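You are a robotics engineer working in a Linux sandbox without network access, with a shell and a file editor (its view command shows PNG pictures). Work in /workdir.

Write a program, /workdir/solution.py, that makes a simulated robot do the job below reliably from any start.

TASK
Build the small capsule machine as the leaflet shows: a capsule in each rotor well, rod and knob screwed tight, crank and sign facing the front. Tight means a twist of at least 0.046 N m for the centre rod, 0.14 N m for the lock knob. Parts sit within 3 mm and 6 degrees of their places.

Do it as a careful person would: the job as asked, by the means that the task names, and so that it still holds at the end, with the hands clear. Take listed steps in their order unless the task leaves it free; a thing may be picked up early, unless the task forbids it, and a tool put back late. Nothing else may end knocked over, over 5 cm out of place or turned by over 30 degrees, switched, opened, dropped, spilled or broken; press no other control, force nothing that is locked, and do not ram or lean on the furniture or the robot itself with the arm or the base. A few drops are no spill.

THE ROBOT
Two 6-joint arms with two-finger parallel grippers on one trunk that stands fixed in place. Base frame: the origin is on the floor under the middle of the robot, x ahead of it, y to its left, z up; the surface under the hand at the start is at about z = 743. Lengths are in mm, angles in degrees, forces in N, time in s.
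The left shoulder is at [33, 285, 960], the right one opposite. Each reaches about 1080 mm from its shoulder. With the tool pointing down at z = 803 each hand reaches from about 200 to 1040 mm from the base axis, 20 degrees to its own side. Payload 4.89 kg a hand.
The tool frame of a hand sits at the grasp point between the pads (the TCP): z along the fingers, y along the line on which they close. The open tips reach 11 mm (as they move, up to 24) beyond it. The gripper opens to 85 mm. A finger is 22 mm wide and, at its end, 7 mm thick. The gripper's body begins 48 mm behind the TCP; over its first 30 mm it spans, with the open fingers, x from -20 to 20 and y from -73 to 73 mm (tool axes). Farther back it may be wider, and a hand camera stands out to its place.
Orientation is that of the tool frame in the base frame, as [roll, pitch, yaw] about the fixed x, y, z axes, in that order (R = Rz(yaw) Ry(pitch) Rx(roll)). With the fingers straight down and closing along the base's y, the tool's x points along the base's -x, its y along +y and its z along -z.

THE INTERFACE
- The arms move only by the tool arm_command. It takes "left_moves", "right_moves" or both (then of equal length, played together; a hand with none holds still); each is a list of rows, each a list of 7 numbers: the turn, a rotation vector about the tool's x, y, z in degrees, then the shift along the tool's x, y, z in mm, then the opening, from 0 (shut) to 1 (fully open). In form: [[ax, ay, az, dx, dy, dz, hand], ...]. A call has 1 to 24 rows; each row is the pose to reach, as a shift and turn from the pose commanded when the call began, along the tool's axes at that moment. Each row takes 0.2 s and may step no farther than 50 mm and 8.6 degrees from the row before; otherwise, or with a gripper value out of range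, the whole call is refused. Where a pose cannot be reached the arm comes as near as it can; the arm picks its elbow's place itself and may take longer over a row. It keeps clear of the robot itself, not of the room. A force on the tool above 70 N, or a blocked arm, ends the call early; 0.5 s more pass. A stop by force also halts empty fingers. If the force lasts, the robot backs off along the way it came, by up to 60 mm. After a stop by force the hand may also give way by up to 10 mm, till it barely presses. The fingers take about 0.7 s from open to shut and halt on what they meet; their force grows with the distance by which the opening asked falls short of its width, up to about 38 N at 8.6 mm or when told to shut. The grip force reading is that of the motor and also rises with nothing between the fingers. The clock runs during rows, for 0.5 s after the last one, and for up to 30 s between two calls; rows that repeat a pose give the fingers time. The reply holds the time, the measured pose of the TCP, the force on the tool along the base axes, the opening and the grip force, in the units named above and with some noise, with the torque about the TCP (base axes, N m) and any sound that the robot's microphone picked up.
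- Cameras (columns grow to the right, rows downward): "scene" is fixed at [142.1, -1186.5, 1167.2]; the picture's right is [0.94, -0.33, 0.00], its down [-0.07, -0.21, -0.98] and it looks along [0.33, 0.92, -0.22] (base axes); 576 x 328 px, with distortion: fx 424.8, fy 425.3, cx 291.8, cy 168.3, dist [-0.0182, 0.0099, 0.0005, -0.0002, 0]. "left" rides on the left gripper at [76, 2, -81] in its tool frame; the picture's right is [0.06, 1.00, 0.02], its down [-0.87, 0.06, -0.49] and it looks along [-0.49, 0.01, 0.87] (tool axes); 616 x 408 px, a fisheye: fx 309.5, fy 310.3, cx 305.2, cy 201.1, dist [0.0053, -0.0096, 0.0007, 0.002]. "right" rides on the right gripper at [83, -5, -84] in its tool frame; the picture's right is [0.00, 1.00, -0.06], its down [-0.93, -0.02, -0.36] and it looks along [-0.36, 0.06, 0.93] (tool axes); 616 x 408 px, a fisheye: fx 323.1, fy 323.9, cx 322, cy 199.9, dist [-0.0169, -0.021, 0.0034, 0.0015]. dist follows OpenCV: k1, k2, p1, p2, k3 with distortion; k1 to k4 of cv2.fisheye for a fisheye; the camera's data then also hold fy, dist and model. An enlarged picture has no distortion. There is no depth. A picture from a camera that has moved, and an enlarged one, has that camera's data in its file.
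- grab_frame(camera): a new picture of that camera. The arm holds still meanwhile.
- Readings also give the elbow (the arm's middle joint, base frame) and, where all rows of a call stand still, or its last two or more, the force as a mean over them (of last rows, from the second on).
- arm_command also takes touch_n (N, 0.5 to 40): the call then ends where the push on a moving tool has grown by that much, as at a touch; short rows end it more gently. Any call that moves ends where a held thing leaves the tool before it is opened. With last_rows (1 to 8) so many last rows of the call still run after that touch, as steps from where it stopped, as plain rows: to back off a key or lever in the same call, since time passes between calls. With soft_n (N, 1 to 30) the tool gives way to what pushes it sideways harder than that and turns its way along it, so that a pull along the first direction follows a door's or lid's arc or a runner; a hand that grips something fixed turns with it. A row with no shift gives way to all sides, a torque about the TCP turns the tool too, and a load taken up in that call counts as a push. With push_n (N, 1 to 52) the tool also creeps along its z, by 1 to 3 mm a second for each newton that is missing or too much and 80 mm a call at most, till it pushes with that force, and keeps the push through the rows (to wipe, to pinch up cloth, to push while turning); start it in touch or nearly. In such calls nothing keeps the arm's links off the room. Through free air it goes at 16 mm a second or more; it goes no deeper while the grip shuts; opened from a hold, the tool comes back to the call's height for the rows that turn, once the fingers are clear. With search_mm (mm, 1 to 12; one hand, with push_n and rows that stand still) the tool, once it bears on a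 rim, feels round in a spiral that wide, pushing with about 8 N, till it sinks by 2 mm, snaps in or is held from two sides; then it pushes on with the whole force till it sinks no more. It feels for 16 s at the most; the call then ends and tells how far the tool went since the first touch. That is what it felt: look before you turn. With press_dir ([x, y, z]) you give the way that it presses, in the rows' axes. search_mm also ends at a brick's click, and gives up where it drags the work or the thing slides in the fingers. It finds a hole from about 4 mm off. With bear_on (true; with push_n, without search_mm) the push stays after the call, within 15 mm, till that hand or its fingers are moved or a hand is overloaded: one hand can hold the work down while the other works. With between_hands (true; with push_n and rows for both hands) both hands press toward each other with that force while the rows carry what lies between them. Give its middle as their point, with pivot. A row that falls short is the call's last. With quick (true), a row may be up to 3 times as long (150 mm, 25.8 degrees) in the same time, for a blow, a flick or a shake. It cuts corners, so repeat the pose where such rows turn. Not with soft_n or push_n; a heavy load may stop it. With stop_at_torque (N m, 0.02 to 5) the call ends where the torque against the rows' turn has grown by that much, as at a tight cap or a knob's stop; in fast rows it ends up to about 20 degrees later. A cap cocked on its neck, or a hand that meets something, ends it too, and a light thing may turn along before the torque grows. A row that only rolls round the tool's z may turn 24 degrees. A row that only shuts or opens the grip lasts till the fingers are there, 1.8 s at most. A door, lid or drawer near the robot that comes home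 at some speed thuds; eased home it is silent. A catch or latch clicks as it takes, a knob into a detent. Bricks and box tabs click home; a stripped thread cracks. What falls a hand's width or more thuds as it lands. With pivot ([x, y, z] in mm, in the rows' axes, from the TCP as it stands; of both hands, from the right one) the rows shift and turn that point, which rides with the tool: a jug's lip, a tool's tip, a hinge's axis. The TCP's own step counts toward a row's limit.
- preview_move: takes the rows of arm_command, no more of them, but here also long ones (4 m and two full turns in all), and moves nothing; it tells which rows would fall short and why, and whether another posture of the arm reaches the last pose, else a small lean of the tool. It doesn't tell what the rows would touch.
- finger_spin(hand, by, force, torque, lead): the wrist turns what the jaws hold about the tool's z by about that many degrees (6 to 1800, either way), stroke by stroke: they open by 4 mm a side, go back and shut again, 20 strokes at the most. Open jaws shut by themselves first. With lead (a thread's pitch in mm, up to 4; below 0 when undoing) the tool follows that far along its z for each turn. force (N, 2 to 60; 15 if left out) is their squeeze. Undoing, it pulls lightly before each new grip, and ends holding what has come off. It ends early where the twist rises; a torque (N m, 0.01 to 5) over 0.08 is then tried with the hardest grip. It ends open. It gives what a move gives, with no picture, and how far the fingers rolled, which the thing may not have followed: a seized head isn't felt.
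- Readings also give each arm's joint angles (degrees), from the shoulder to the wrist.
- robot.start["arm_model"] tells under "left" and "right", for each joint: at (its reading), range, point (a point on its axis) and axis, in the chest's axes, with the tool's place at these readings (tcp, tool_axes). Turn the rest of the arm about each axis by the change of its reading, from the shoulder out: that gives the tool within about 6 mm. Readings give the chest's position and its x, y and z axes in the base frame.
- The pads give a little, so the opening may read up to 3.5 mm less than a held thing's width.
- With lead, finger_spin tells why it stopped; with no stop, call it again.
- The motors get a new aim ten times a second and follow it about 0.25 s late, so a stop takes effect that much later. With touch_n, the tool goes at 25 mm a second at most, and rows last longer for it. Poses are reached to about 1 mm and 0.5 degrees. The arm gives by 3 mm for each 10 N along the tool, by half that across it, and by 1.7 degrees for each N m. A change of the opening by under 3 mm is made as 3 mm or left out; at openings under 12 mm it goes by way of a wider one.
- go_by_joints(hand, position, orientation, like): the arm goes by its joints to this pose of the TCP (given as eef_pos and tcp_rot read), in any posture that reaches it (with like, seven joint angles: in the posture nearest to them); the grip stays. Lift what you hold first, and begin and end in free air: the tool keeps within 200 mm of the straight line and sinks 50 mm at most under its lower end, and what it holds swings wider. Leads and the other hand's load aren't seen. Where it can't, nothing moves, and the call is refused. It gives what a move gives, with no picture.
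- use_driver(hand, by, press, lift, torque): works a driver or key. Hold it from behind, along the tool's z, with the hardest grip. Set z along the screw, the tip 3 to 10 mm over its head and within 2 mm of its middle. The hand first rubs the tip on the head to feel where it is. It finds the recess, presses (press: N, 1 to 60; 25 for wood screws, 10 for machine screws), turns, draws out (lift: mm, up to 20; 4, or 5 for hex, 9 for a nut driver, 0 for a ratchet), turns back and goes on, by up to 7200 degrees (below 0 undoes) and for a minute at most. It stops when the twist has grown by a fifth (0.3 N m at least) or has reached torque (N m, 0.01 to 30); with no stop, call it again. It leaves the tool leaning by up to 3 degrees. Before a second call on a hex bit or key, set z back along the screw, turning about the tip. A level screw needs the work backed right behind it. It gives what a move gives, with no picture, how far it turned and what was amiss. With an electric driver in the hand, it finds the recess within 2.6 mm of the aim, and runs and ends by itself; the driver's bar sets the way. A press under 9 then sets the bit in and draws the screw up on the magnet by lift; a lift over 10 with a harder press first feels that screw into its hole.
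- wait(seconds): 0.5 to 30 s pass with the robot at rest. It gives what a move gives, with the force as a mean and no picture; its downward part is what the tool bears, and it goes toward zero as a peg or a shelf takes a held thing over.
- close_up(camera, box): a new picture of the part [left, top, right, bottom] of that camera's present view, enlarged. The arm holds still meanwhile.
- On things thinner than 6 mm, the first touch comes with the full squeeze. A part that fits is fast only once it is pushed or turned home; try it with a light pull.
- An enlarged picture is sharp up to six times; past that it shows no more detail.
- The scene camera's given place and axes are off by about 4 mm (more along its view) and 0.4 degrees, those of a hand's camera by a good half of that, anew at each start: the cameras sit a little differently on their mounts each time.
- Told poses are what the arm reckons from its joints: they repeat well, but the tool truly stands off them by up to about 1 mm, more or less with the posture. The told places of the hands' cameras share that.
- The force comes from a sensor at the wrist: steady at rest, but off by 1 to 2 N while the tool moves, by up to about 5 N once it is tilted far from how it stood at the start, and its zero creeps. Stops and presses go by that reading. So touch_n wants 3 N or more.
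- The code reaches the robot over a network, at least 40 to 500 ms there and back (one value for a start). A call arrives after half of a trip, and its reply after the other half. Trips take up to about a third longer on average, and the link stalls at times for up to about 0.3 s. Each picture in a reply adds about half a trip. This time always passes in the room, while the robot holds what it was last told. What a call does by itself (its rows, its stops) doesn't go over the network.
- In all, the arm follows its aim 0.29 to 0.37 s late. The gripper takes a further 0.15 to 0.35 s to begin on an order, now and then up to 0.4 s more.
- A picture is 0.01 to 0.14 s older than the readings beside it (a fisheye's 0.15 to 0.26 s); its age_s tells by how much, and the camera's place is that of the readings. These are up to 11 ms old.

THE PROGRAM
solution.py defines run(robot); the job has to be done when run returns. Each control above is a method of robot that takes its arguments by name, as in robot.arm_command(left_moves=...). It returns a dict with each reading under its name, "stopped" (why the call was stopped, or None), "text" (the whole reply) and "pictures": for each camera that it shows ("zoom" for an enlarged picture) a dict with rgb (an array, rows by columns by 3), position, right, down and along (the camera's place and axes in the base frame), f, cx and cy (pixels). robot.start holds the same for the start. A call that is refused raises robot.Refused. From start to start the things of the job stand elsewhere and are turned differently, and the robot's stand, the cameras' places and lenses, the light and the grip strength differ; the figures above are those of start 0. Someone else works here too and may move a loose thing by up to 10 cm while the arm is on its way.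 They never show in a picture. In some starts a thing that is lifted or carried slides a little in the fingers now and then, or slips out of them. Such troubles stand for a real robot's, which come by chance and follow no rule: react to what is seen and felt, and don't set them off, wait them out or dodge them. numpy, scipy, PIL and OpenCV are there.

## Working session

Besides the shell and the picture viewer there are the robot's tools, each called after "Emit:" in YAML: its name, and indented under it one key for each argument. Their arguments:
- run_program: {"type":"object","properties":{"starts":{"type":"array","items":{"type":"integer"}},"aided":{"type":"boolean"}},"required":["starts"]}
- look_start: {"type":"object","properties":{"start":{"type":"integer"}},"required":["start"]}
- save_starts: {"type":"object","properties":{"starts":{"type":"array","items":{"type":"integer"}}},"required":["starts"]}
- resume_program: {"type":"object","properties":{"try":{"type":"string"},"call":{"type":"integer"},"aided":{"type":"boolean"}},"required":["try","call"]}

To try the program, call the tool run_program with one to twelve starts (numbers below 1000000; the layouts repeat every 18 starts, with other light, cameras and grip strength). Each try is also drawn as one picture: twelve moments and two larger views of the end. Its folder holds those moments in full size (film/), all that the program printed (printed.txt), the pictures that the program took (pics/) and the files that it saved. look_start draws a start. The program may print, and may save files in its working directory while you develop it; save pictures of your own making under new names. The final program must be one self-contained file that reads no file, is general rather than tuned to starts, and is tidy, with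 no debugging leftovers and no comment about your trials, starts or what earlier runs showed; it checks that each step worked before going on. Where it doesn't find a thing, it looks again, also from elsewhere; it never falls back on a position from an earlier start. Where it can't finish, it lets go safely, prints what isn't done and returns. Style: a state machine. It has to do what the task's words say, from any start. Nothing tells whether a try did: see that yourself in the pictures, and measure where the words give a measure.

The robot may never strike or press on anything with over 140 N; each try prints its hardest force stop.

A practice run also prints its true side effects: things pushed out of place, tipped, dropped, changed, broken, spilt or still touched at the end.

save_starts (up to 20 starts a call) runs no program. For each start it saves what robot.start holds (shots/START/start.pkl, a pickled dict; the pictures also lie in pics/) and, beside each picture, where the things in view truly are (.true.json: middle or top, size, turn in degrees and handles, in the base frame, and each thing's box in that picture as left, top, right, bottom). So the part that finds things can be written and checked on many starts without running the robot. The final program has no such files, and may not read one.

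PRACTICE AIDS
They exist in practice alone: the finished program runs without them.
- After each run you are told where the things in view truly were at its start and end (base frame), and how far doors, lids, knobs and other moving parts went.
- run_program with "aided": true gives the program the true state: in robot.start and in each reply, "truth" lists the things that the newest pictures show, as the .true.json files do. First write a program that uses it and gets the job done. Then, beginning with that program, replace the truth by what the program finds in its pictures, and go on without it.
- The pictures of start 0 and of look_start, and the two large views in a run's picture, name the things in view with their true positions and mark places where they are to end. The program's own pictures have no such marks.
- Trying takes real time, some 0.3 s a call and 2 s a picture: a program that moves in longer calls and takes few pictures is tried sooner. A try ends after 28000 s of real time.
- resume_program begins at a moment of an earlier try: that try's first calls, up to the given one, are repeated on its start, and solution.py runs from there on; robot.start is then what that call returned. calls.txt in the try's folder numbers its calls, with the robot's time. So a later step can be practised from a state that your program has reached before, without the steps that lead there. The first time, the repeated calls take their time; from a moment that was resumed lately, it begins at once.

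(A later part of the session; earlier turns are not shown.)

```bash
cd /workdir && cat src/f_room.py
```

```text
# ---------------------------------------------------------------- free space

def ball_gap(a, b):
    return (length(a[:, None, :3] - b[:, :3]) - a[:, None, 3] - b[:, 3]).min()


def hand_balls(hand, tool):
    centres = [(0, 0, -10), (0, 0, -65), (0, 0, -140), hand.told_mount[:3, 3] + (6, 0, -16)]
    return np.c_[carry(tool, centres), (62, 75, 45, 32)]


ARM_MARGIN = 25.0


class Room:
    """The table, the things on it, and the ways that are free among them."""

    def __init__(self, hands, table):
        self.hands, self.table, self.scale, self.things = hands, table, 1.0, []
        self.machine = {}  # the things that are built so far, with their poses in the housing's frame
        self.borders = None  # far, left, right and near; walls stand at the first two
        self.misses = []  # things that a close look did not bear out

    def named(self, name):
        return [thing for thing in self.things if thing.name == name]

    def loose(self, name):
        return [thing for thing in self.named(name) if thing not in self.machine]

    def built(self, name):
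        return [body for body in self.machine if body.name == name]

    def model(self, name):
        return Body(SHAPES[name], np.eye(4), self.scale, name)

    def forget(self, name):
        self.things = [thing for thing in self.things if thing.name != name]
        self.machine = {body: seat for body, seat in self.machine.items() if body.name != name}

    def but(self, changes):
        """A copy of the room with some things replaced by others, or gone where the other is None."""
        room = copy.copy(self)
        room.things = [changes.get(thing, thing) for thing in self.things if changes.get(thing, thing)]
        room.machine = {changes.get(body, body): seat for body, seat in self.machine.items()}
        return room

    def cloud(self, *left_out):
        """Points on all things but those left out; the machine counts as one thing."""
        if any(thing in self.machine for thing in left_out):
            left_out += tuple(self.machine)
        return np.vstack([np.zeros((0, 3))] + [thing.skin for thing in self.things if thing not in left_out])

    def gap(self, hand, tool, width, cloud, load=None):
        """The least distance from the hand, its arm and its load to the points, the walls and the table."""
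        body, links = hand.body(tool, width), hand.links(tool)
        corners = body.world([corner for s in body.shape.solids for corner in itertools.product(*zip(s.low, s.high))])
        balls, walls = np.vstack(links[1:]), self.borders[:2]
        gaps = [body.distance(cloud, 30), 2 + 2 * (corners[:, 2].min() - self.table),
                (walls[:, 3] - balls[:, :3] @ walls[:, :3].T - balls[:, 3:]).min() - 15,
                (walls[:, 3] - corners @ walls[:, :3].T).min() - 15,
                (balls[:, 2] - balls[:, 3]).min() - self.table - 10,
                2 * ball_gap(hand_balls(hand, tool)[1:], np.vstack(links[:2]))]
        high = cloud[cloud[:, 2] > (balls[:, 2] - balls[:, 3]).min() - 40]
        if len(high):
            gaps.append(ball_gap(balls, np.c_[high[::3], np.full(len(high[::3]), 10)]))
        if load is not None:
            gaps += [load.distance(cloud, 30), load.bottom - self.table]
        return min(gaps)

    def arm_gap(self, hand, tool, other_tool=None):
        other = hand.other
        other_tool = other.pose if other_tool is None else other_tool
        return ball_gap(np.vstack([*hand.links(tool), hand_balls(hand, tool)]),
                        np.vstack([*other.links(other_tool), hand_balls(other, other_tool)]))

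    def allows(self, hand, tool, width, cloud, margin):
        return hand.reaches(tool, reserve=8) and self.gap(hand, tool, width, cloud) > margin

    def route(self, hand, goal):
        """The corners of the lowest free way to the goal, or None."""
        start, cloud, width = hand.aim, self.cloud(hand.load), max(hand.width, hand.opening)

        def gaps(tool):
            load = hand.load and hand.load.moved(tool @ hand.hold)
            return np.array([self.gap(hand, tool, width, cloud, load), self.arm_gap(hand, tool)])

        ends = [(tool[:3, 3], gaps(tool) - 1.5) for tool in (start, goal)]

        def passes(tool, margin):
            needed = np.min([gap + margin / 70 * length(tool[:3, 3] - end) for end, gap in ends]
                            + [(margin, ARM_MARGIN)], 0)
            near_end = min(length(tool[:3, 3] - end) for end, _ in ends) < 30
            return (near_end or hand.reaches(tool, reserve=-9)) and (gaps(tool) > needed).all()

        def corner(tool, height, pull):
            return pose(unit((hand.base - tool[:3, 3]) * (1, 1, 0)) * pull + Z * max(0.0, height - tool[2, 3])) @ tool

        ways, top = [[goal]], max(start[2, 3], goal[2, 3])
        for pull, rise in itertools.product((0, -100, 90, -220, 200), (15, 50, 100, 160, 230, 300)):
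            ways.append([corner(start, top + rise, pull), corner(goal, top + rise, pull), goal])
            if pull:
                ways.append([shift(z=30) @ start, *ways[-1][:2], shift(z=30) @ goal, goal])
        for tool, lean in itertools.product((start, goal), (45, 90)):
            outward = turn(Z, heading(tool[:3, 3] - hand.base)) @ turn(Y, -lean) @ POINTING_DOWN
            ways.append([hand.rolled(pose(tool[:3, 3]) @ outward, hand.roll(tool)), goal])
        for margin, way in itertools.product((20, 8, 2), ways):
            if all(passes(tool, margin) for a, b in zip([start] + way, way) for tool in hand.path(a, b, 25, 12)):
                return way
        return None

    def places(self, body, count):
        """Poses in which the body could rest clear of the other things: roomy spots near the middle come first."""
        spots = grid(450, 20) + (600, 0, self.table)
        foot = np.r_[body.middle[:2], body.bottom if body.pose[2, 2] < 0.99 else body.pose[2, 3]]
        reach = length((body.skin - foot)[:, :2]).max()
        space = KDTree(self.cloud(body)[:, :2]).query(spots[:, :2])[0] - reach
        inside = (self.borders[:, 3] - spots @ self.borders[:, :3].T - (100, 100, 100, 30)).min(1) - reach
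        cost = length(spots[:, :2] - (540, 0)) - 3 * np.minimum(space, 70)
        cost[(space < 6) | (inside < 0)] = np.inf
        poses = []
        for _ in range(count):
            if np.isfinite(cost.min()):
                spot = spots[cost.argmin()]
                cost[length(spots - spot) < 70] = np.inf
                poses += [pose(spot) @ turn(Z, angle) @ pose(-foot) @ body.pose
                          for angle in sorted(range(-150, 181, 30), key=abs)]
        return poses

    def first_allowed(self, hand, tools):
        cloud = self.cloud(hand.load)
        return next((tool for tool in tools if self.allows(hand, tool, FULL_WIDTH, cloud, 25)), None)

    def parking(self, hand):
        tools = [hand.rolled(pose((hand.base[0] + 320, aside * hand.base[1], self.table + 330)) @ POINTING_DOWN, 0)
                 for aside in np.arange(1.0, 0.1, -0.1)]
        tool = self.first_allowed(hand, tools)
        return tools[-1] if tool is None else tool

    def viewpoints(self, hand, target, cost, distances, dips, keep_from=()):
        """The free tool poses from which the camera sees the target, by their cost(azimuth, dip, distance)."""
        cloud, outward = self.cloud(), heading(target - hand.base)
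        options = itertools.product(outward + np.arange(-150, 151, 15), dips, distances)
        for azimuth, dip, distance in sorted(options, key=lambda o: cost(*o) + abs(o[0] - outward) / 200):
            tool = hand.looking(target, distance, azimuth, dip)
            eye = (tool @ hand.mount)[:3, 3]
            if (self.allows(hand, tool, FULL_WIDTH, cloud, 25)
                    and not any(leaflet.hides(target[None], eye)[0] for leaflet in self.named("leaflet"))
                    and all(self.arm_gap(hand, tool, other) > ARM_MARGIN + 20 for other in keep_from)):
                yield tool


# ---------------------------------------------------------------- planning

BACK_OFF = 55.0
STAND_OFF = 140.0
LIFT = 35.0
SET_DOWN = np.array([LIFT * Z, 10 * Z, 0 * Z])
MARGINS = (8.0, 3.0, 0.7)


@dataclass
class Plan:
    """How one hand takes a part and where it brings it: to its seat on a base, to the other hand or to the table."""

    part: Body
    hand: Hand
    grasp: Grasp
    opening: float = 0.0
    base: Body = None
    seat: np.ndarray = None
    way: np.ndarray = None
    onward: "Plan" = None  # the plan of the hand that takes the part over

    def tool(self, at):
        """The tool's pose with the part at a pose."""
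        return at @ inverse(self.hold)

    def hold(self):
        return self.grasp.hold(self.part.scale)

    @property
    def width(self):
        return self.grasp.width * self.part.scale

    def stations(self):
        """The part's poses along its way in."""
        origin = self.base.pose if self.base else np.eye(4)
        return [origin @ pose(offset) @ self.seat for offset in self.way]


def first(options):
    return next((option for option in options if option is not None), None)


def free_seats(room, step):
    """The part that the step builds on, and the places on it that are still empty."""
    base = room.built(step.base)[0]
    taken = [base.local(body.pose[:3, 3]) for body in room.built(step.part)]
    return base, [np.array(seat) * room.scale for seat in step.seats if all(length(seat - t) > 10 for t in taken)]


def fitting_grasps(step):
    """The grasps with which a part can be fitted: screws are held along their axis."""
    return [grasp for grasp in GRASPS[step.part] if grasp.tips[2, 2] < (-0.999 if step.torque else -0.7)]


def takings(room, part, margin, goal, hands=None, grasps=None):
    """The ways in which the fingers get round the part, the handiest for bringing it to a goal first."""
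    cloud, skin, parked = room.cloud(part), part.skin, {hand: room.parking(hand.other) for hand in room.hands}
    plans = [Plan(part, hand, grasp) for hand in hands or room.hands for grasp in grasps or GRASPS[part.name]]

    def cost(plan):
        take, put, hand = plan.tool(part.pose), plan.tool(goal), plan.hand
        return plan.grasp.cost + 4 * hand.stretch(take) + 2 * hand.stretch(put) ** 4 + abs(hand.roll(take)) / 150

    for plan in sorted((plan for plan in plans if plan.tool(part.pose)[2, 2] < 0.4), key=cost):
        tool = plan.tool(part.pose)
        poses = [tool @ shift(z=-back) for back in (0, BACK_OFF / 2, BACK_OFF)] + [shift(z=LIFT) @ tool]
        opening = first(width for width in np.minimum(FULL_WIDTH, (plan.width + 18, plan.width + 10))
                        if all(room.allows(plan.hand, p, width, cloud, margin) for p in poses)
                        and plan.hand.body(tool, width).distance(skin) > 0.7)
        if (opening and room.allows(plan.hand, tool, plan.width, cloud, -0.9)
                and all(room.arm_gap(plan.hand, shift(z=up) @ tool, parked[plan.hand]) > 15 for up in (0, 130))):
            yield replace(plan, opening=opening)


def putting(room, plan, seats, margin, spare=0.0):
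    """The plan with the first seat that the hand gets to, cut short by up to the spare length where it would touch."""
    hand, part, back = plan.hand, plan.part, unit(plan.way[-2] - plan.way[-1])
    cloud, others = room.cloud(part), room.cloud(part, plan.base)
    for seat, short in itertools.product(seats, np.arange(0, spare + 0.1, 2)):
        cut = replace(plan, seat=seat, way=np.vstack([plan.way[:-1], plan.way[-1] + short * back]))
        tools = [plan.tool(station) for station in cut.stations()[::-1]]
        tools.append(tools[0] @ shift(z=-LIFT))
        if (all(hand.reaches(tool, reserve=8) for tool in tools)
                and all(room.gap(hand, tool, plan.width + extra, cloud) > 0.7 for tool in tools for extra in (9, 0))
                and all(hand.body(tool, plan.width + 9).distance(others) > margin for tool in tools)
                and all(part.moved(station).distance(others) > margin for station in cut.stations())):
            return cut
    return None


def seating(room, plan, step, margin, roll=0.0, count=None):
    """The plan with a free seat of the step, tried in the order in which the hand's roll is nearest, or None."""
    base, places = free_seats(room, step)
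    plan = replace(plan, base=base, way=np.array(step.way) * plan.part.scale)
    seats = sorted((pose(place) @ turn(Z, angle) for place in places for angle in step.turns),
                   key=lambda seat: abs(plan.hand.roll(plan.tool(base.pose @ seat)) - roll))
    return putting(room, plan, seats[:count], margin, step.spare)


def fitting(room, part, step, margins=MARGINS):
    """The handiest plan that brings the part straight to a seat, or None."""
    base, places = free_seats(room, step)
    return first(seating(room, plan, step, margin, 0.7 * plan.hand.roll(plan.tool(part.pose))) for margin in margins
                 for plan in takings(room, part, margin, base.pose @ pose(places[0]), grasps=fitting_grasps(step)))


def can_fit(room, part, step, margin):
    """Whether a hand could bring the part in, however it had taken it."""
    return any(seating(room, Plan(part, hand, grasp), step, margin, count=1)
               for hand in room.hands for grasp in fitting_grasps(step))


def shiftings(room, body, count, margins=MARGINS):
    """Plans that put the body down at other places on the table, one for each place."""
    plans = next(filter(None, (list(takings(room, body, margin, body.pose)) for margin in margins)), [])
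    plans = [plan for hand in room.hands for plan in [plan for plan in plans if plan.hand is hand][:6]]
    parked = {hand: room.parking(hand.other) for hand in room.hands}
    for place in room.places(body, count) if plans else ():
        if plan := first(putting(room, replace(plan, way=SET_DOWN), [place], 5.0) for plan in plans
                         if room.arm_gap(plan.hand, plan.tool(place), parked[plan.hand]) > 15):
            yield plan


def meeting(room, plan, offers, height):
    """The plan with the easiest pose in the air at which the other hand takes the part over by one of the offers."""
    giver, options, cloud = plan.hand, [], room.cloud(plan.part)
    across = unit((giver.other.base - giver.base) * (1, 1, 0))

    def strain(hand, tool):
        raised, sideways = tool[2, 2] + 1, tool[:3, 2] @ hand.wrist_axes(tool)[1]
        return raised ** 2 + 2 * sideways ** 4 + (hand.roll(tool) / 250) ** 2 + (hand.stretch(tool) - 0.6) ** 2

    for azimuth, dip, roll in itertools.product(range(-45, 46, 15), (-40, -20, 0, 22, 45, 67), range(0, 360, 30)):
        axes = turn(Z, heading(across) + azimuth) @ turn(Y, dip - 90) @ POINTING_DOWN @ turn(Z, roll)
        for offer in offers:
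            along = offer.tool(axes @ plan.hold)[:3, 2]
            for ahead in (500, 600, 700) if along[2] < 0.36 and along @ across < 0.1 else ():
                at = shift(ahead, 0, room.table + height) @ axes @ plan.hold
                if all(p.hand.reaches(p.tool(at) @ shift(z=-STAND_OFF), reserve=22) for p in (plan, offer)):
                    options.append((sum(strain(p.hand, p.tool(at)) for p in (plan, offer)), at, offer))
    for _, at, offer in sorted(options, key=lambda option: option[0]):
        if all(room.allows(p.hand, p.tool(at) @ shift(z=-back), p.opening, cloud, 20)
               and room.arm_gap(p.hand, p.tool(at) @ shift(z=-STAND_OFF), q.tool(at)) > 10
               for p, q in ((plan, offer), (offer, plan)) for back in (STAND_OFF, 0)):
            return replace(plan, seat=at, way=np.zeros((1, 3)), onward=offer)
    return None


def handing_over(room, part, step, holds=None):
    """A plan in which one hand takes the part as it lies, or holds it, and the other takes it over and fits it."""
    offers = [Plan(part, hand, grasp, min(FULL_WIDTH, grasp.width * part.scale + 18))
              for hand in room.hands for grasp in fitting_grasps(step)]
    offers = list(filter(None, (seating(room, offer, step, MARGINS[-1], count=4) for offer in offers)))
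    for plan in holds or (plan for margin in MARGINS for hand in room.hands
                          for plan in itertools.islice(takings(room, part, margin, part.pose, [hand]), 3)):
        giver = np.vstack([plan.hand.body(plan.tool(part.pose), plan.width + extra).skin for extra in (0, 9)])
        gaps = [(min(offer.hand.body(offer.tool(part.pose), width).distance(giver, 10)
                     for width in (offer.width, offer.opening)), offer)
                for offer in offers if offer.hand is not plan.hand]
        roomy = [offer for gap, offer in gaps if gap > max(1.5, 0.7 * best(gaps)[0])][:6]
        if met := first(meeting(room, plan, roomy, height) for height in (320, 440)):
            return met
    return None


def awkwardness(room, steps, most):
    """How much moving about the steps would need before their parts can go in, counted up to the most."""
    count = 0
    for step in steps:
        part = first(room.loose(step.part))
        if count < most and part and room.built(step.base) and not room.built(step.part):
            if step.part not in ("capsule", "guard"):
                if not can_fit(room, part, step, 12.0):
                    count += 9
                elif not fitting(room, part, step, margins=(3.0,)):
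                    count += {"knob": 0, "plate": 2, "rod": 3, "sign": 3}.get(step.part, 1)
            base, places = free_seats(room, step)
            seated = part.moved(base.pose @ pose(places[0]))
            room = room.but({part: seated})
            room.machine[seated] = None
    return count


def housing_move(room, steps):
    """A plan that stands the housing where the rest of the job is handier, or None."""
    handiest, least = None, awkwardness(room, steps, 30)
    log('awkward', least)  #D
    for plan in shiftings(room, room.built("housing")[0], 5) if least > 1 else ():
        moved = {body: body.moved(plan.seat @ seat) for body, seat in room.machine.items()}
        count = awkwardness(room.but(moved), steps, least)
        if count < least:
            handiest, least = plan, count
            log('  better', count, plan.seat[:2, 3], heading(plan.seat[:3, 0]))  #D
        if least <= 1:
            break
    return handiest


def relay(room, part, step, onward):
    """A plan that puts the part down where the onward planner can deal with it, or None."""
    for plan in shiftings(room, part, 6 if onward is fitting else 2):
        there = part.moved(plan.seat)
        if onward(room.but({part: there}), there, step):
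            return plan
    return None


def clearing(room, part, step):
    """A plan that moves another part out of the way of this one, or None."""
    def free(trial):
        return can_fit(trial, part, step, 5.0) and first(takings(trial, part, MARGINS[-1], part.pose))

    def distance(thing):
        return min(length(thing.middle - body.middle) - thing.radius for body in (part, *room.machine))

    others = [thing for thing in room.things if thing.name in GRASPS and thing not in (part, *room.machine)]
    for thing in sorted(others, key=distance) if not free(room) else ():
        for plan in shiftings(room, thing, 8) if free(room.but({thing: None})) else ():
            if free(room.but({thing: thing.moved(plan.seat)})):
                return plan
    return None


SHOVING_WIDTH = 6.0


def strokes(room, body, way, reach):
    """Hands with the tool poses at which the nearly shut fingers stand over, behind and at the end of a push."""
    cloud, skin = room.cloud(body), body.skin
    behind = body.middle - way * ((body.middle - skin) @ way).max()
    height = room.table + (40 if body in room.machine else 1.2)
    leans = [np.zeros(3), *(20 * ring(8)), *(40 * ring(8))]
    for lean, roll, hand in itertools.product(leans, (0, 180, 90, -90), room.hands):
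        tool = pose(behind) @ turn(Z, heading(way)) @ turn(lean, 1) @ turn(Z, roll) @ POINTING_DOWN
        tool = tool @ shift(z=-tip_reach(SHOVING_WIDTH))
        tool = pose((height - hand.body(tool, SHOVING_WIDTH).bottom) * Z - 20 * way) @ tool
        tools = [tool @ shift(z=-BACK_OFF)] + [pose(along * way) @ tool for along in np.linspace(0, reach + 8, 5)]
        if (all(room.allows(hand, tool, SHOVING_WIDTH, cloud, 1.5) for tool in tools)
                and all(hand.body(tool, SHOVING_WIDTH).distance(room.cloud()) > 2 for tool in tools[:2])
                and room.arm_gap(hand, tools[0], room.parking(hand.other)) > 15):
            yield hand, *tools[:2], tools[-1]


def shove(room, part, step):
    """A hemmed-in part, or the machine beside it, with a stroke that slides it so far that the part can be fitted."""
    axes = room.built("housing")[0].pose[:3, :3].T
    options = [(list(room.machine), way) for way in (axes[0], -axes[0], -axes[1])]
    options += [([part], way) for way in ring(16, *axes[:2]) if part.bottom < room.table + 5]
    for reach, (group, way) in itertools.product((40, 75, 110, 150), options):
        cloud = room.cloud(group[0])
        stages = [{body: body.moved(pose(along * way) @ body.pose) for body in group}
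                  for along in np.linspace(0, reach, 8)]
        gaps = [min(body.distance(cloud, 9) for body in stage.values()) for stage in stages]
        after, there = room.but(stages[-1]), stages[-1].get(part, part)
        inside = (room.borders[:, 3] - stages[-1][group[0]].skin @ room.borders[:, :3].T).min()
        if min(gaps) > gaps[0] - 1 and inside > 30 and first(takings(after, there, MARGINS[-1], there.pose)):
            stroke = first(strokes(room, group[0], way, reach))
            if stroke and (fitting(after, there, step) or handing_over(after, there, step)):
                return group, *stroke
    return None


def plans_for(room, steps, may_move_housing):
    """What could be done next toward the first of the steps, the simplest first; None where it cannot."""
    step = steps[0]
    parts = room.loose(step.part)
    if may_move_housing and len(room.machine) == 1:
        yield housing_move(room, steps)
    yield from (fitting(room, part, step) for part in parts)
    yield from (clearing(room, part, step) for part in parts)
    yield from (relay(room, part, step, fitting) for part in parts if part.name not in ("rod", "sign"))
    yield from (handing_over(room, part, step) for part in parts)
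    yield from (relay(room, part, step, handing_over) for part in parts)
    if not room.built("rotor"):
        yield housing_move(room, steps)
```

```bash
cd /workdir && sed -n 1,330p src/g_job.py
```

```text
# ---------------------------------------------------------------- the job

class State(enum.Enum):
    SURVEY = enum.auto()
    CALIBRATE = enum.auto()
    INVENTORY = enum.auto()
    PLAN = enum.auto()
    APPROACH = enum.auto()
    GRIP = enum.auto()
    CARRY = enum.auto()
    SET_DOWN = enum.auto()
    SHOVE = enum.auto()
    HAND_OVER = enum.auto()
    ALIGN = enum.auto()
    TURN_OVER = enum.auto()
    INSERT = enum.auto()
    RUN_DOWN = enum.auto()
    TIGHTEN = enum.auto()
    RELEASE = enum.auto()
    PUSH_HOME = enum.auto()
    CHECK = enum.auto()
    INSPECT = enum.auto()
    RECOVER = enum.auto()
    END = enum.auto()


TOLD_TABLE_HEIGHT = 743.0
MOST_VISITS = {State.SURVEY: 9, State.PLAN: 14, State.ALIGN: 12, State.RUN_DOWN: 10, State.PUSH_HOME: 4,
               State.INSPECT: 9, State.RECOVER: 6}  # for each step


class Job:
    def __init__(self, robot):
        self.rig = Rig(robot)
        self.room = Room(self.rig.hands, TOLD_TABLE_HEIGHT)
        self.housing = Body(SHAPES["housing"], shift(z=TOLD_TABLE_HEIGHT), 0.96, "housing")
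        self.room.machine[self.housing] = np.eye(4)
        self.state, self.steps, self.visits = State.SURVEY, list(STEPS), collections.Counter()
        self.views, self.calibrated = [], False
        self.plan = self.last_held = self.taken_from = self.watcher = None
        self.handlers = {
            State.SURVEY: self.survey, State.CALIBRATE: self.calibrate, State.INVENTORY: self.inventory,
            State.PLAN: self.make_plan, State.APPROACH: self.approach, State.GRIP: self.grip,
            State.CARRY: self.bring, State.SET_DOWN: self.set_down, State.SHOVE: self.make_room,
            State.HAND_OVER: self.hand_over, State.ALIGN: self.align, State.TURN_OVER: self.turn_over,
            State.INSERT: self.insert, State.RUN_DOWN: self.run_down, State.TIGHTEN: self.tighten,
            State.RELEASE: self.release, State.PUSH_HOME: self.push_home, State.CHECK: self.check,
            State.INSPECT: self.inspect, State.RECOVER: self.recover}

    def run(self):
        while self.state is not State.END:
            mark(self)  #D
            self.visits[self.state] += 1
            if self.visits[self.state] > MOST_VISITS.get(self.state, 20):
                break
            try:
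                self.state = self.handlers[self.state]()
            except Trouble as trouble:
                print(f"{self.state.name}: {trouble}")
                log('TROUBLE', trouble)  #D
                self.state = State.RECOVER
        self.finish()

    def finish(self):
        for tidy, hand in itertools.product((self.put_down, self.park), self.rig.hands):
            with contextlib.suppress(Trouble):
                tidy(hand)
        if self.state is State.END:
            print("The machine is built.")
        else:
            print("Not done: " + (", ".join(step.part for step in self.steps) or "the last check of the scoop"))

    @property
    def step(self):
        return self.steps[0]

    @property
    def part(self):
        return self.plan.part

    def tick_off(self, part, seat):
        """The step is done: from now on its part belongs to the machine."""
        self.room.machine[part] = pose(seat[:3, 3])
        self.steps.pop(0)
        self.visits = collections.Counter({State.INSPECT: self.visits[State.INSPECT]})

    def place_machine(self, at):
        """Stand the machine level on the table, with each part in the middle of its seat."""
        level = pose((*at[:2, 3], self.room.table)) @ turn(Z, heading(at[:3, 0]))
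        for body, seat in self.room.machine.items():
            body.pose = level @ seat

    def landmarks(self):
        """The machine's parts that show clearly."""
        names = ("housing", "hopper", "cover") if self.room.built("hopper") else ("housing", "rotor")
        return [body for body in self.room.machine if body.name in names]

    # ------------------------------------------------------------ moving

    def clear_way(self, hand, goal):
        """A free way to the goal, or None; the other hand is parked if that helps."""
        room, other = self.room, hand.other
        way = room.route(hand, goal)
        if (way is None or room.arm_gap(hand, goal) < ARM_MARGIN) and other.load is None:
            self.go(other, room.route(other, room.parking(other)))
            self.watcher = None
            way = room.route(hand, goal)
        return way

    def travel(self, hand, goal):
        self.go(hand, self.clear_way(hand, goal))

    def visit(self, hand, posts):
        """Take the open hand to the first of a few posts that it finds a way to; tells if there was one."""
        hand.opening = FULL_WIDTH
        way = first(self.clear_way(hand, post) for post in itertools.islice(posts, 0, 20, 4))
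        if way:
            self.go(hand, way)
        return bool(way)

    def go(self, hand, way):
        if way is None:
            raise Trouble(f"no free way for the {hand.name} hand")
        corners = [corner for corner in way for _ in range(2)]
        stopped = self.rig.slide(hand, *corners, step=20 if hand.load else 40, settle=1)
        if not stopped and 3 < apart(hand.pose, way[-1])[0] < 30:
            stopped = self.rig.slide(hand, way[-1])
        if stopped or apart(hand.pose, way[-1])[0] > 3:
            raise Trouble(f"the {hand.name} hand did not arrive: {stopped or 'out of reach'}")

    def park(self, hand):
        self.travel(hand, self.room.parking(hand))

    def let_go(self, hand, rise=BACK_OFF):
        hand.load = None
        self.rig.set_jaws(hand, hand.width + 9)
        self.rig.slide(hand, hand.aim @ shift(z=-rise), step=15)

    def put_down(self, hand):
        """Put what the hand holds where it was taken, or else on a free spot, or else straight down."""
        room, part = self.room, hand.load
        if part is None:
            return
        cloud = room.cloud(part)
        tools = [spot @ inverse(hand.hold) for spot in (self.taken_from, *room.places(resting(part, 0, room.table), 4))]
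        tool = first(tool for tool in tools if room.allows(hand, shift(z=4) @ tool, hand.width + 9, cloud, 0))
        with contextlib.suppress(Trouble):
            if tool is not None:
                self.travel(hand, shift(z=LIFT) @ tool)
        if hand.load is not None:
            self.rig.feel(hand, shift(z=room.table - part.bottom) @ hand.aim)
            self.let_go(hand)

    def post_watcher(self):
        """Put the other hand where its camera sees the seat from the side, out of the working arm's way."""
        plan, part, hand, posts = self.plan, self.part, self.plan.hand.other, ()
        if plan.base:
            stations = plan.stations()
            take, put = shift(z=BACK_OFF) @ plan.tool(part.pose), plan.tool(stations[0])
            busy = [take, *plan.hand.path(shift(z=100) @ take, put, 100, 45), plan.tool(stations[-1])]
            if self.step.torque:
                busy += [put @ turn(Z, angle) for angle in range(45, 360, 45)]
            target = stations[-2][:3, 3]
            own = heading(target - (put @ plan.hand.mount)[:3, 3])
            facing = heading(self.housing.pose[:3, 1])
            front = part.name in ("plate", "scoop") or part.name == "sign" and self.visits[State.RECOVER] > 0

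            def cost(azimuth, dip, distance):
                behind = max(0, abs(wrap(azimuth - facing)) - 60) / 30 * front
                return np.cos(np.radians(azimuth - own)) ** 2 + behind + distance / 200 + dip / 40

            posts = self.room.viewpoints(hand, target, cost, (260, 320, 390, 470), (25, 35, 48), busy)
        self.watcher = hand if self.visit(hand, posts) else None
        if self.watcher is None:
            self.park(hand)

    # ------------------------------------------------------------ looking

    def look_from(self, hand, target, azimuths, dip, distance):
        """Bring the camera as near as may be to one of the azimuths, a dip and a distance; tells if it got there."""
        def cost(azimuth, steep, far):
            return (np.abs(wrap(azimuth - np.array(azimuths))).min() + abs(steep - dip)) / 30 + far / 60

        return self.visit(hand, self.room.viewpoints(hand, target, cost, distance + np.array([0, 60, 130]),
                                                     (35, 50, 65, 85), [hand.other.pose]))

    def look_at_machine(self, target, hands=None):
        """Close-ups from the hands, with the machine laid on them in the first hand's reckoning."""
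        self.place_machine(self.housing.pose)
        views = [self.rig.close_up(hand, target, 90) for hand in hands or (self.plan.hand, self.watcher) if hand]
        keep(self.state.name.lower() + '_' + self.step.part, views)  #D
        landmarks, centre, things = self.landmarks(), self.housing.world((0, 0, DECK)), self.room.things
        before = self.housing.pose  #D

        def lock(view, reach=6, angles=(-1.5, 0, 1.5)):
            """The share of the machine's edges that a view finds, and how the view has to move for that."""
            freedom, share = lock_on(view, landmarks, centre, things, reach, (0,), angles)
            motion = freedom.value * (share >= 0.5)
            freedom.move_to(np.zeros(7))
            return share, motion

        locks = [lock(view) for view in views]
        if any(share < 0.7 for share, _ in locks):
            if best(locks)[0] < 0.75:
                locks += [lock(view, 18, range(-39, 40, 3)) for view in views]
            self.place_machine(about(centre, inverse(twist(best(locks)[1]))) @ self.housing.pose)
            locks = [lock(view) for view in views]
        if best(locks)[0] < 0.5:
            shot('lost_machine', views, landmarks, things)  #D
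            raise Trouble("the machine is not where it was")
        freedoms = [Freedom(dict.fromkeys(self.room.machine, pose(centre)), (20, 20, 1, 0, 0, 30))]
        for view, (_, motion), spread in zip(views, locks, ((), (1.2, 1.2, 1.2, 0.15, 0.15, 0.15))):
            freedoms.append(Freedom({view: pose(centre)}, spread))
            freedoms[-1].move_to(motion)
        fit(views, landmarks, freedoms, things, (1.5, 1.2, 1.0, 0.6))
        log('machine', [s for s, _ in locks], delta(before, self.housing.pose)[[0, 1, 2, 5]], freedoms[-1].value[:3])  #D
        return views, freedoms

    def see_in_fingers(self, hand, views):
        """Find how the load has slid between the pads; gives that freedom."""
        part = hand.load
        before = part.pose  #D
        grip = Freedom({part: hand.pose @ shift(z=15)}, (6, 0.7, 6, 0.7, 8, 0.7))
        search(views, [part], grip, turns_about(Y, range(-16, 17, 2) if part.name != "capsule" else (0,)),
               grid(10, 1.0, hand.pose[:3, 0], hand.pose[:3, 2]), self.room.things, may_stay=True)
        log('in hand', merit(views, [part], self.room.things), delta(before, part.pose))  #D
        grip.spread = (6, 1.5, 6, 1.5, 8, 1.5)
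        return grip

    def see_on_seat(self, part, seat, views, outward, least=0.22):
        """Lay the part on the views near its seat; gives how far it stands proud of the seat, and its tilt."""
        part.pose = seated = self.housing.pose @ seat
        spread = (3, 3, 3) if part.name in ("capsule", "scoop") else (3, 3, 3, 1, 1, 1)
        share = search(views, [part], free(part, spread), [()], np.outer(np.arange(25), outward), self.room.things)
        log('SEATED', part.name, share, merit(views, [part], self.room.things), delta(seated, part.pose))  #D
        shot('check_' + part.name, views, [*self.landmarks(), part], self.room.things)  #D
        off = (part.pose - seated)[:3, 3]
        if share < 0.33 or merit(views, [part], self.room.things) < least or length(np.cross(off, outward)) > 7:
            raise Trouble(f"the {part.name} is not on its seat")
        return off @ outward, apart(seated, part.pose)[1]

    # ------------------------------------------------------------ states: finding the things

    def survey(self):
        """Look over the whole table, from other places each time, and find the machine."""
        rig, room = self.rig, self.room
        for hand in rig.hands:
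            hand.opening = FULL_WIDTH
        self.place_machine(self.housing.pose)
        views = self.views = [rig.frame(hand) for hand in rig.hands if room.borders is None]
        stagger = (0, -1, 1)[(self.visits[State.SURVEY] - 1) % 3]
        for ahead, aside, dip in ((820, 0.4, 60), (820, 0.9, 60), (450, 0.9, 75), (450, 0.4, 75)):
            if not self.calibrated and views:
                room.borders = table_borders(views, room.table)
            for hand in rig.hands:
                spots = [np.array([hand.base[0] + ahead + 50 * stagger, share * hand.base[1], room.table])
                         for share in np.arange(aside, 0.2, -0.1)]
                post = room.first_allowed(hand, [hand.looking(spot, 460 / np.sin(np.radians(dip)), 20 * stagger, dip)
                                                 for spot in spots])
                if post is not None:
                    self.travel(hand, post)
                    views.append(rig.frame(hand))
        keep('survey', views)  #D
        finder, known, room.things = Finder(views, room), room.things, room.named("leaflet")
        if not room.things:
            rating, leaflet = finder.leaflet()
            log('leaflet', rating, room.borders[:, 3])  #D
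            room.things += [leaflet] * int(rating > 0.2)
        settings = (5.0, 2.0) if self.calibrated else (8.0, 4.0, (8, 0, 0, 20, 0.04))
        rating, housing = best(finder.within(finder.free_cells(), self.landmarks(), 2, *settings))
        log('housing', rating, housing and (housing.pose[:3, 3], heading(housing.pose[:3, 0]), housing.scale))  #D
        if rating < 0.15:
            room.things = known or room.things
            return State.SURVEY
        room.things += room.machine
        if not self.calibrated:
            self.housing.pose, self.housing.scale = housing.pose, housing.scale
            return State.CALIBRATE
        self.place_machine(housing.pose)
        return State.INVENTORY

    def calibrate(self):
        """Measure on the housing how the cameras sit on the hands, the kit's scale and the table's height."""
        rig, room, housing = self.rig, self.room, self.housing
        target, views = housing.world((0, 0, 70)), []
        for hand in rig.hands:
            self.park(hand.other)
            for side, dip, distance in ((-85, 50, 250), (0, 85, 230), (0, 70, 450), (85, 50, 250)):
                if self.look_from(hand, target, [heading(target - hand.base) + side], dip, distance):
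                    views.append(rig.close_up(hand, target, 95))
        keep('calib', views)  #D
        locks = {view: lock_on(view, [housing], target, (), 12, range(-20, 21, 4), (0,)) for view in views}
        views = [view for view, (_, share) in locks.items() if share > 0.55]
        log('locks', [share for _, share in locks.values()])  #D
        if any(sum(view.hand is hand for view in views) < 2 for hand in rig.hands):
            return State.SURVEY
        housing.pose = max((housing.pose @ turn(Z, angle) for angle in SQUARE),
                           key=lambda turned: merit(views, [housing.moved(turned)], ()))
        postures = [locks[view][0] for view in views]
        for posture in postures:
            posture.spread = (0.35, 0.35, 0.35, 0.1, 0.1, 0.1)
        mounts = [Freedom({view: view.pose for view in views + self.views if view.hand is hand},
                          (2, 2, 5, 0.25, 0.25, 0.25)) for hand in rig.hands]
        share = fit(views, [housing], [free(housing, (9, 9, 9, 0, 0, 5, 0.04)), *mounts, *postures], (),
                    (1, 1, 1, 0.7, 0.5))
        log('calib', share, housing.scale, housing.pose[:3, 3], [m.value[:6] for m in mounts], heading(housing.pose[:3, 0]))  #D
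        if share < 0.6:
            return State.SURVEY
        for hand, mount in zip(rig.hands, mounts):
            hand.mount_error = twist(mount.value)
        room.table, room.scale, self.calibrated = housing.pose[2, 3], housing.scale, True
        return State.INVENTORY

    def seek(self, part, count):
        """Look closely round the place where a part was last held, and find it wherever it has landed."""
        room, spot = self.room, np.r_[part.middle[:2], self.room.table]
        hand = min(self.rig.hands, key=lambda hand: length(hand.base - spot))
        for side, dip in ((-70, 65), (0, 85), (70, 65)):
            if self.look_from(hand, spot, [heading(spot - hand.base) + side], dip, 360):
                self.views.append(self.rig.close_up(hand, spot, SCATTER + 20))
        keep('seek_' + part.name, self.views)  #D
        base, places = free_seats(room, self.step) if self.visits[State.ALIGN] else (None, ())
        Finder(self.views, room).add(part.name, count, spot, [base.pose @ pose(place) for place in places])

    def inventory(self):
        room, finder = self.room, Finder(self.views, self.room)
        needed = collections.Counter(KIT) - collections.Counter(body.name for body in room.machine)
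        lost = self.last_held.name if self.visits[State.GRIP] else None
```

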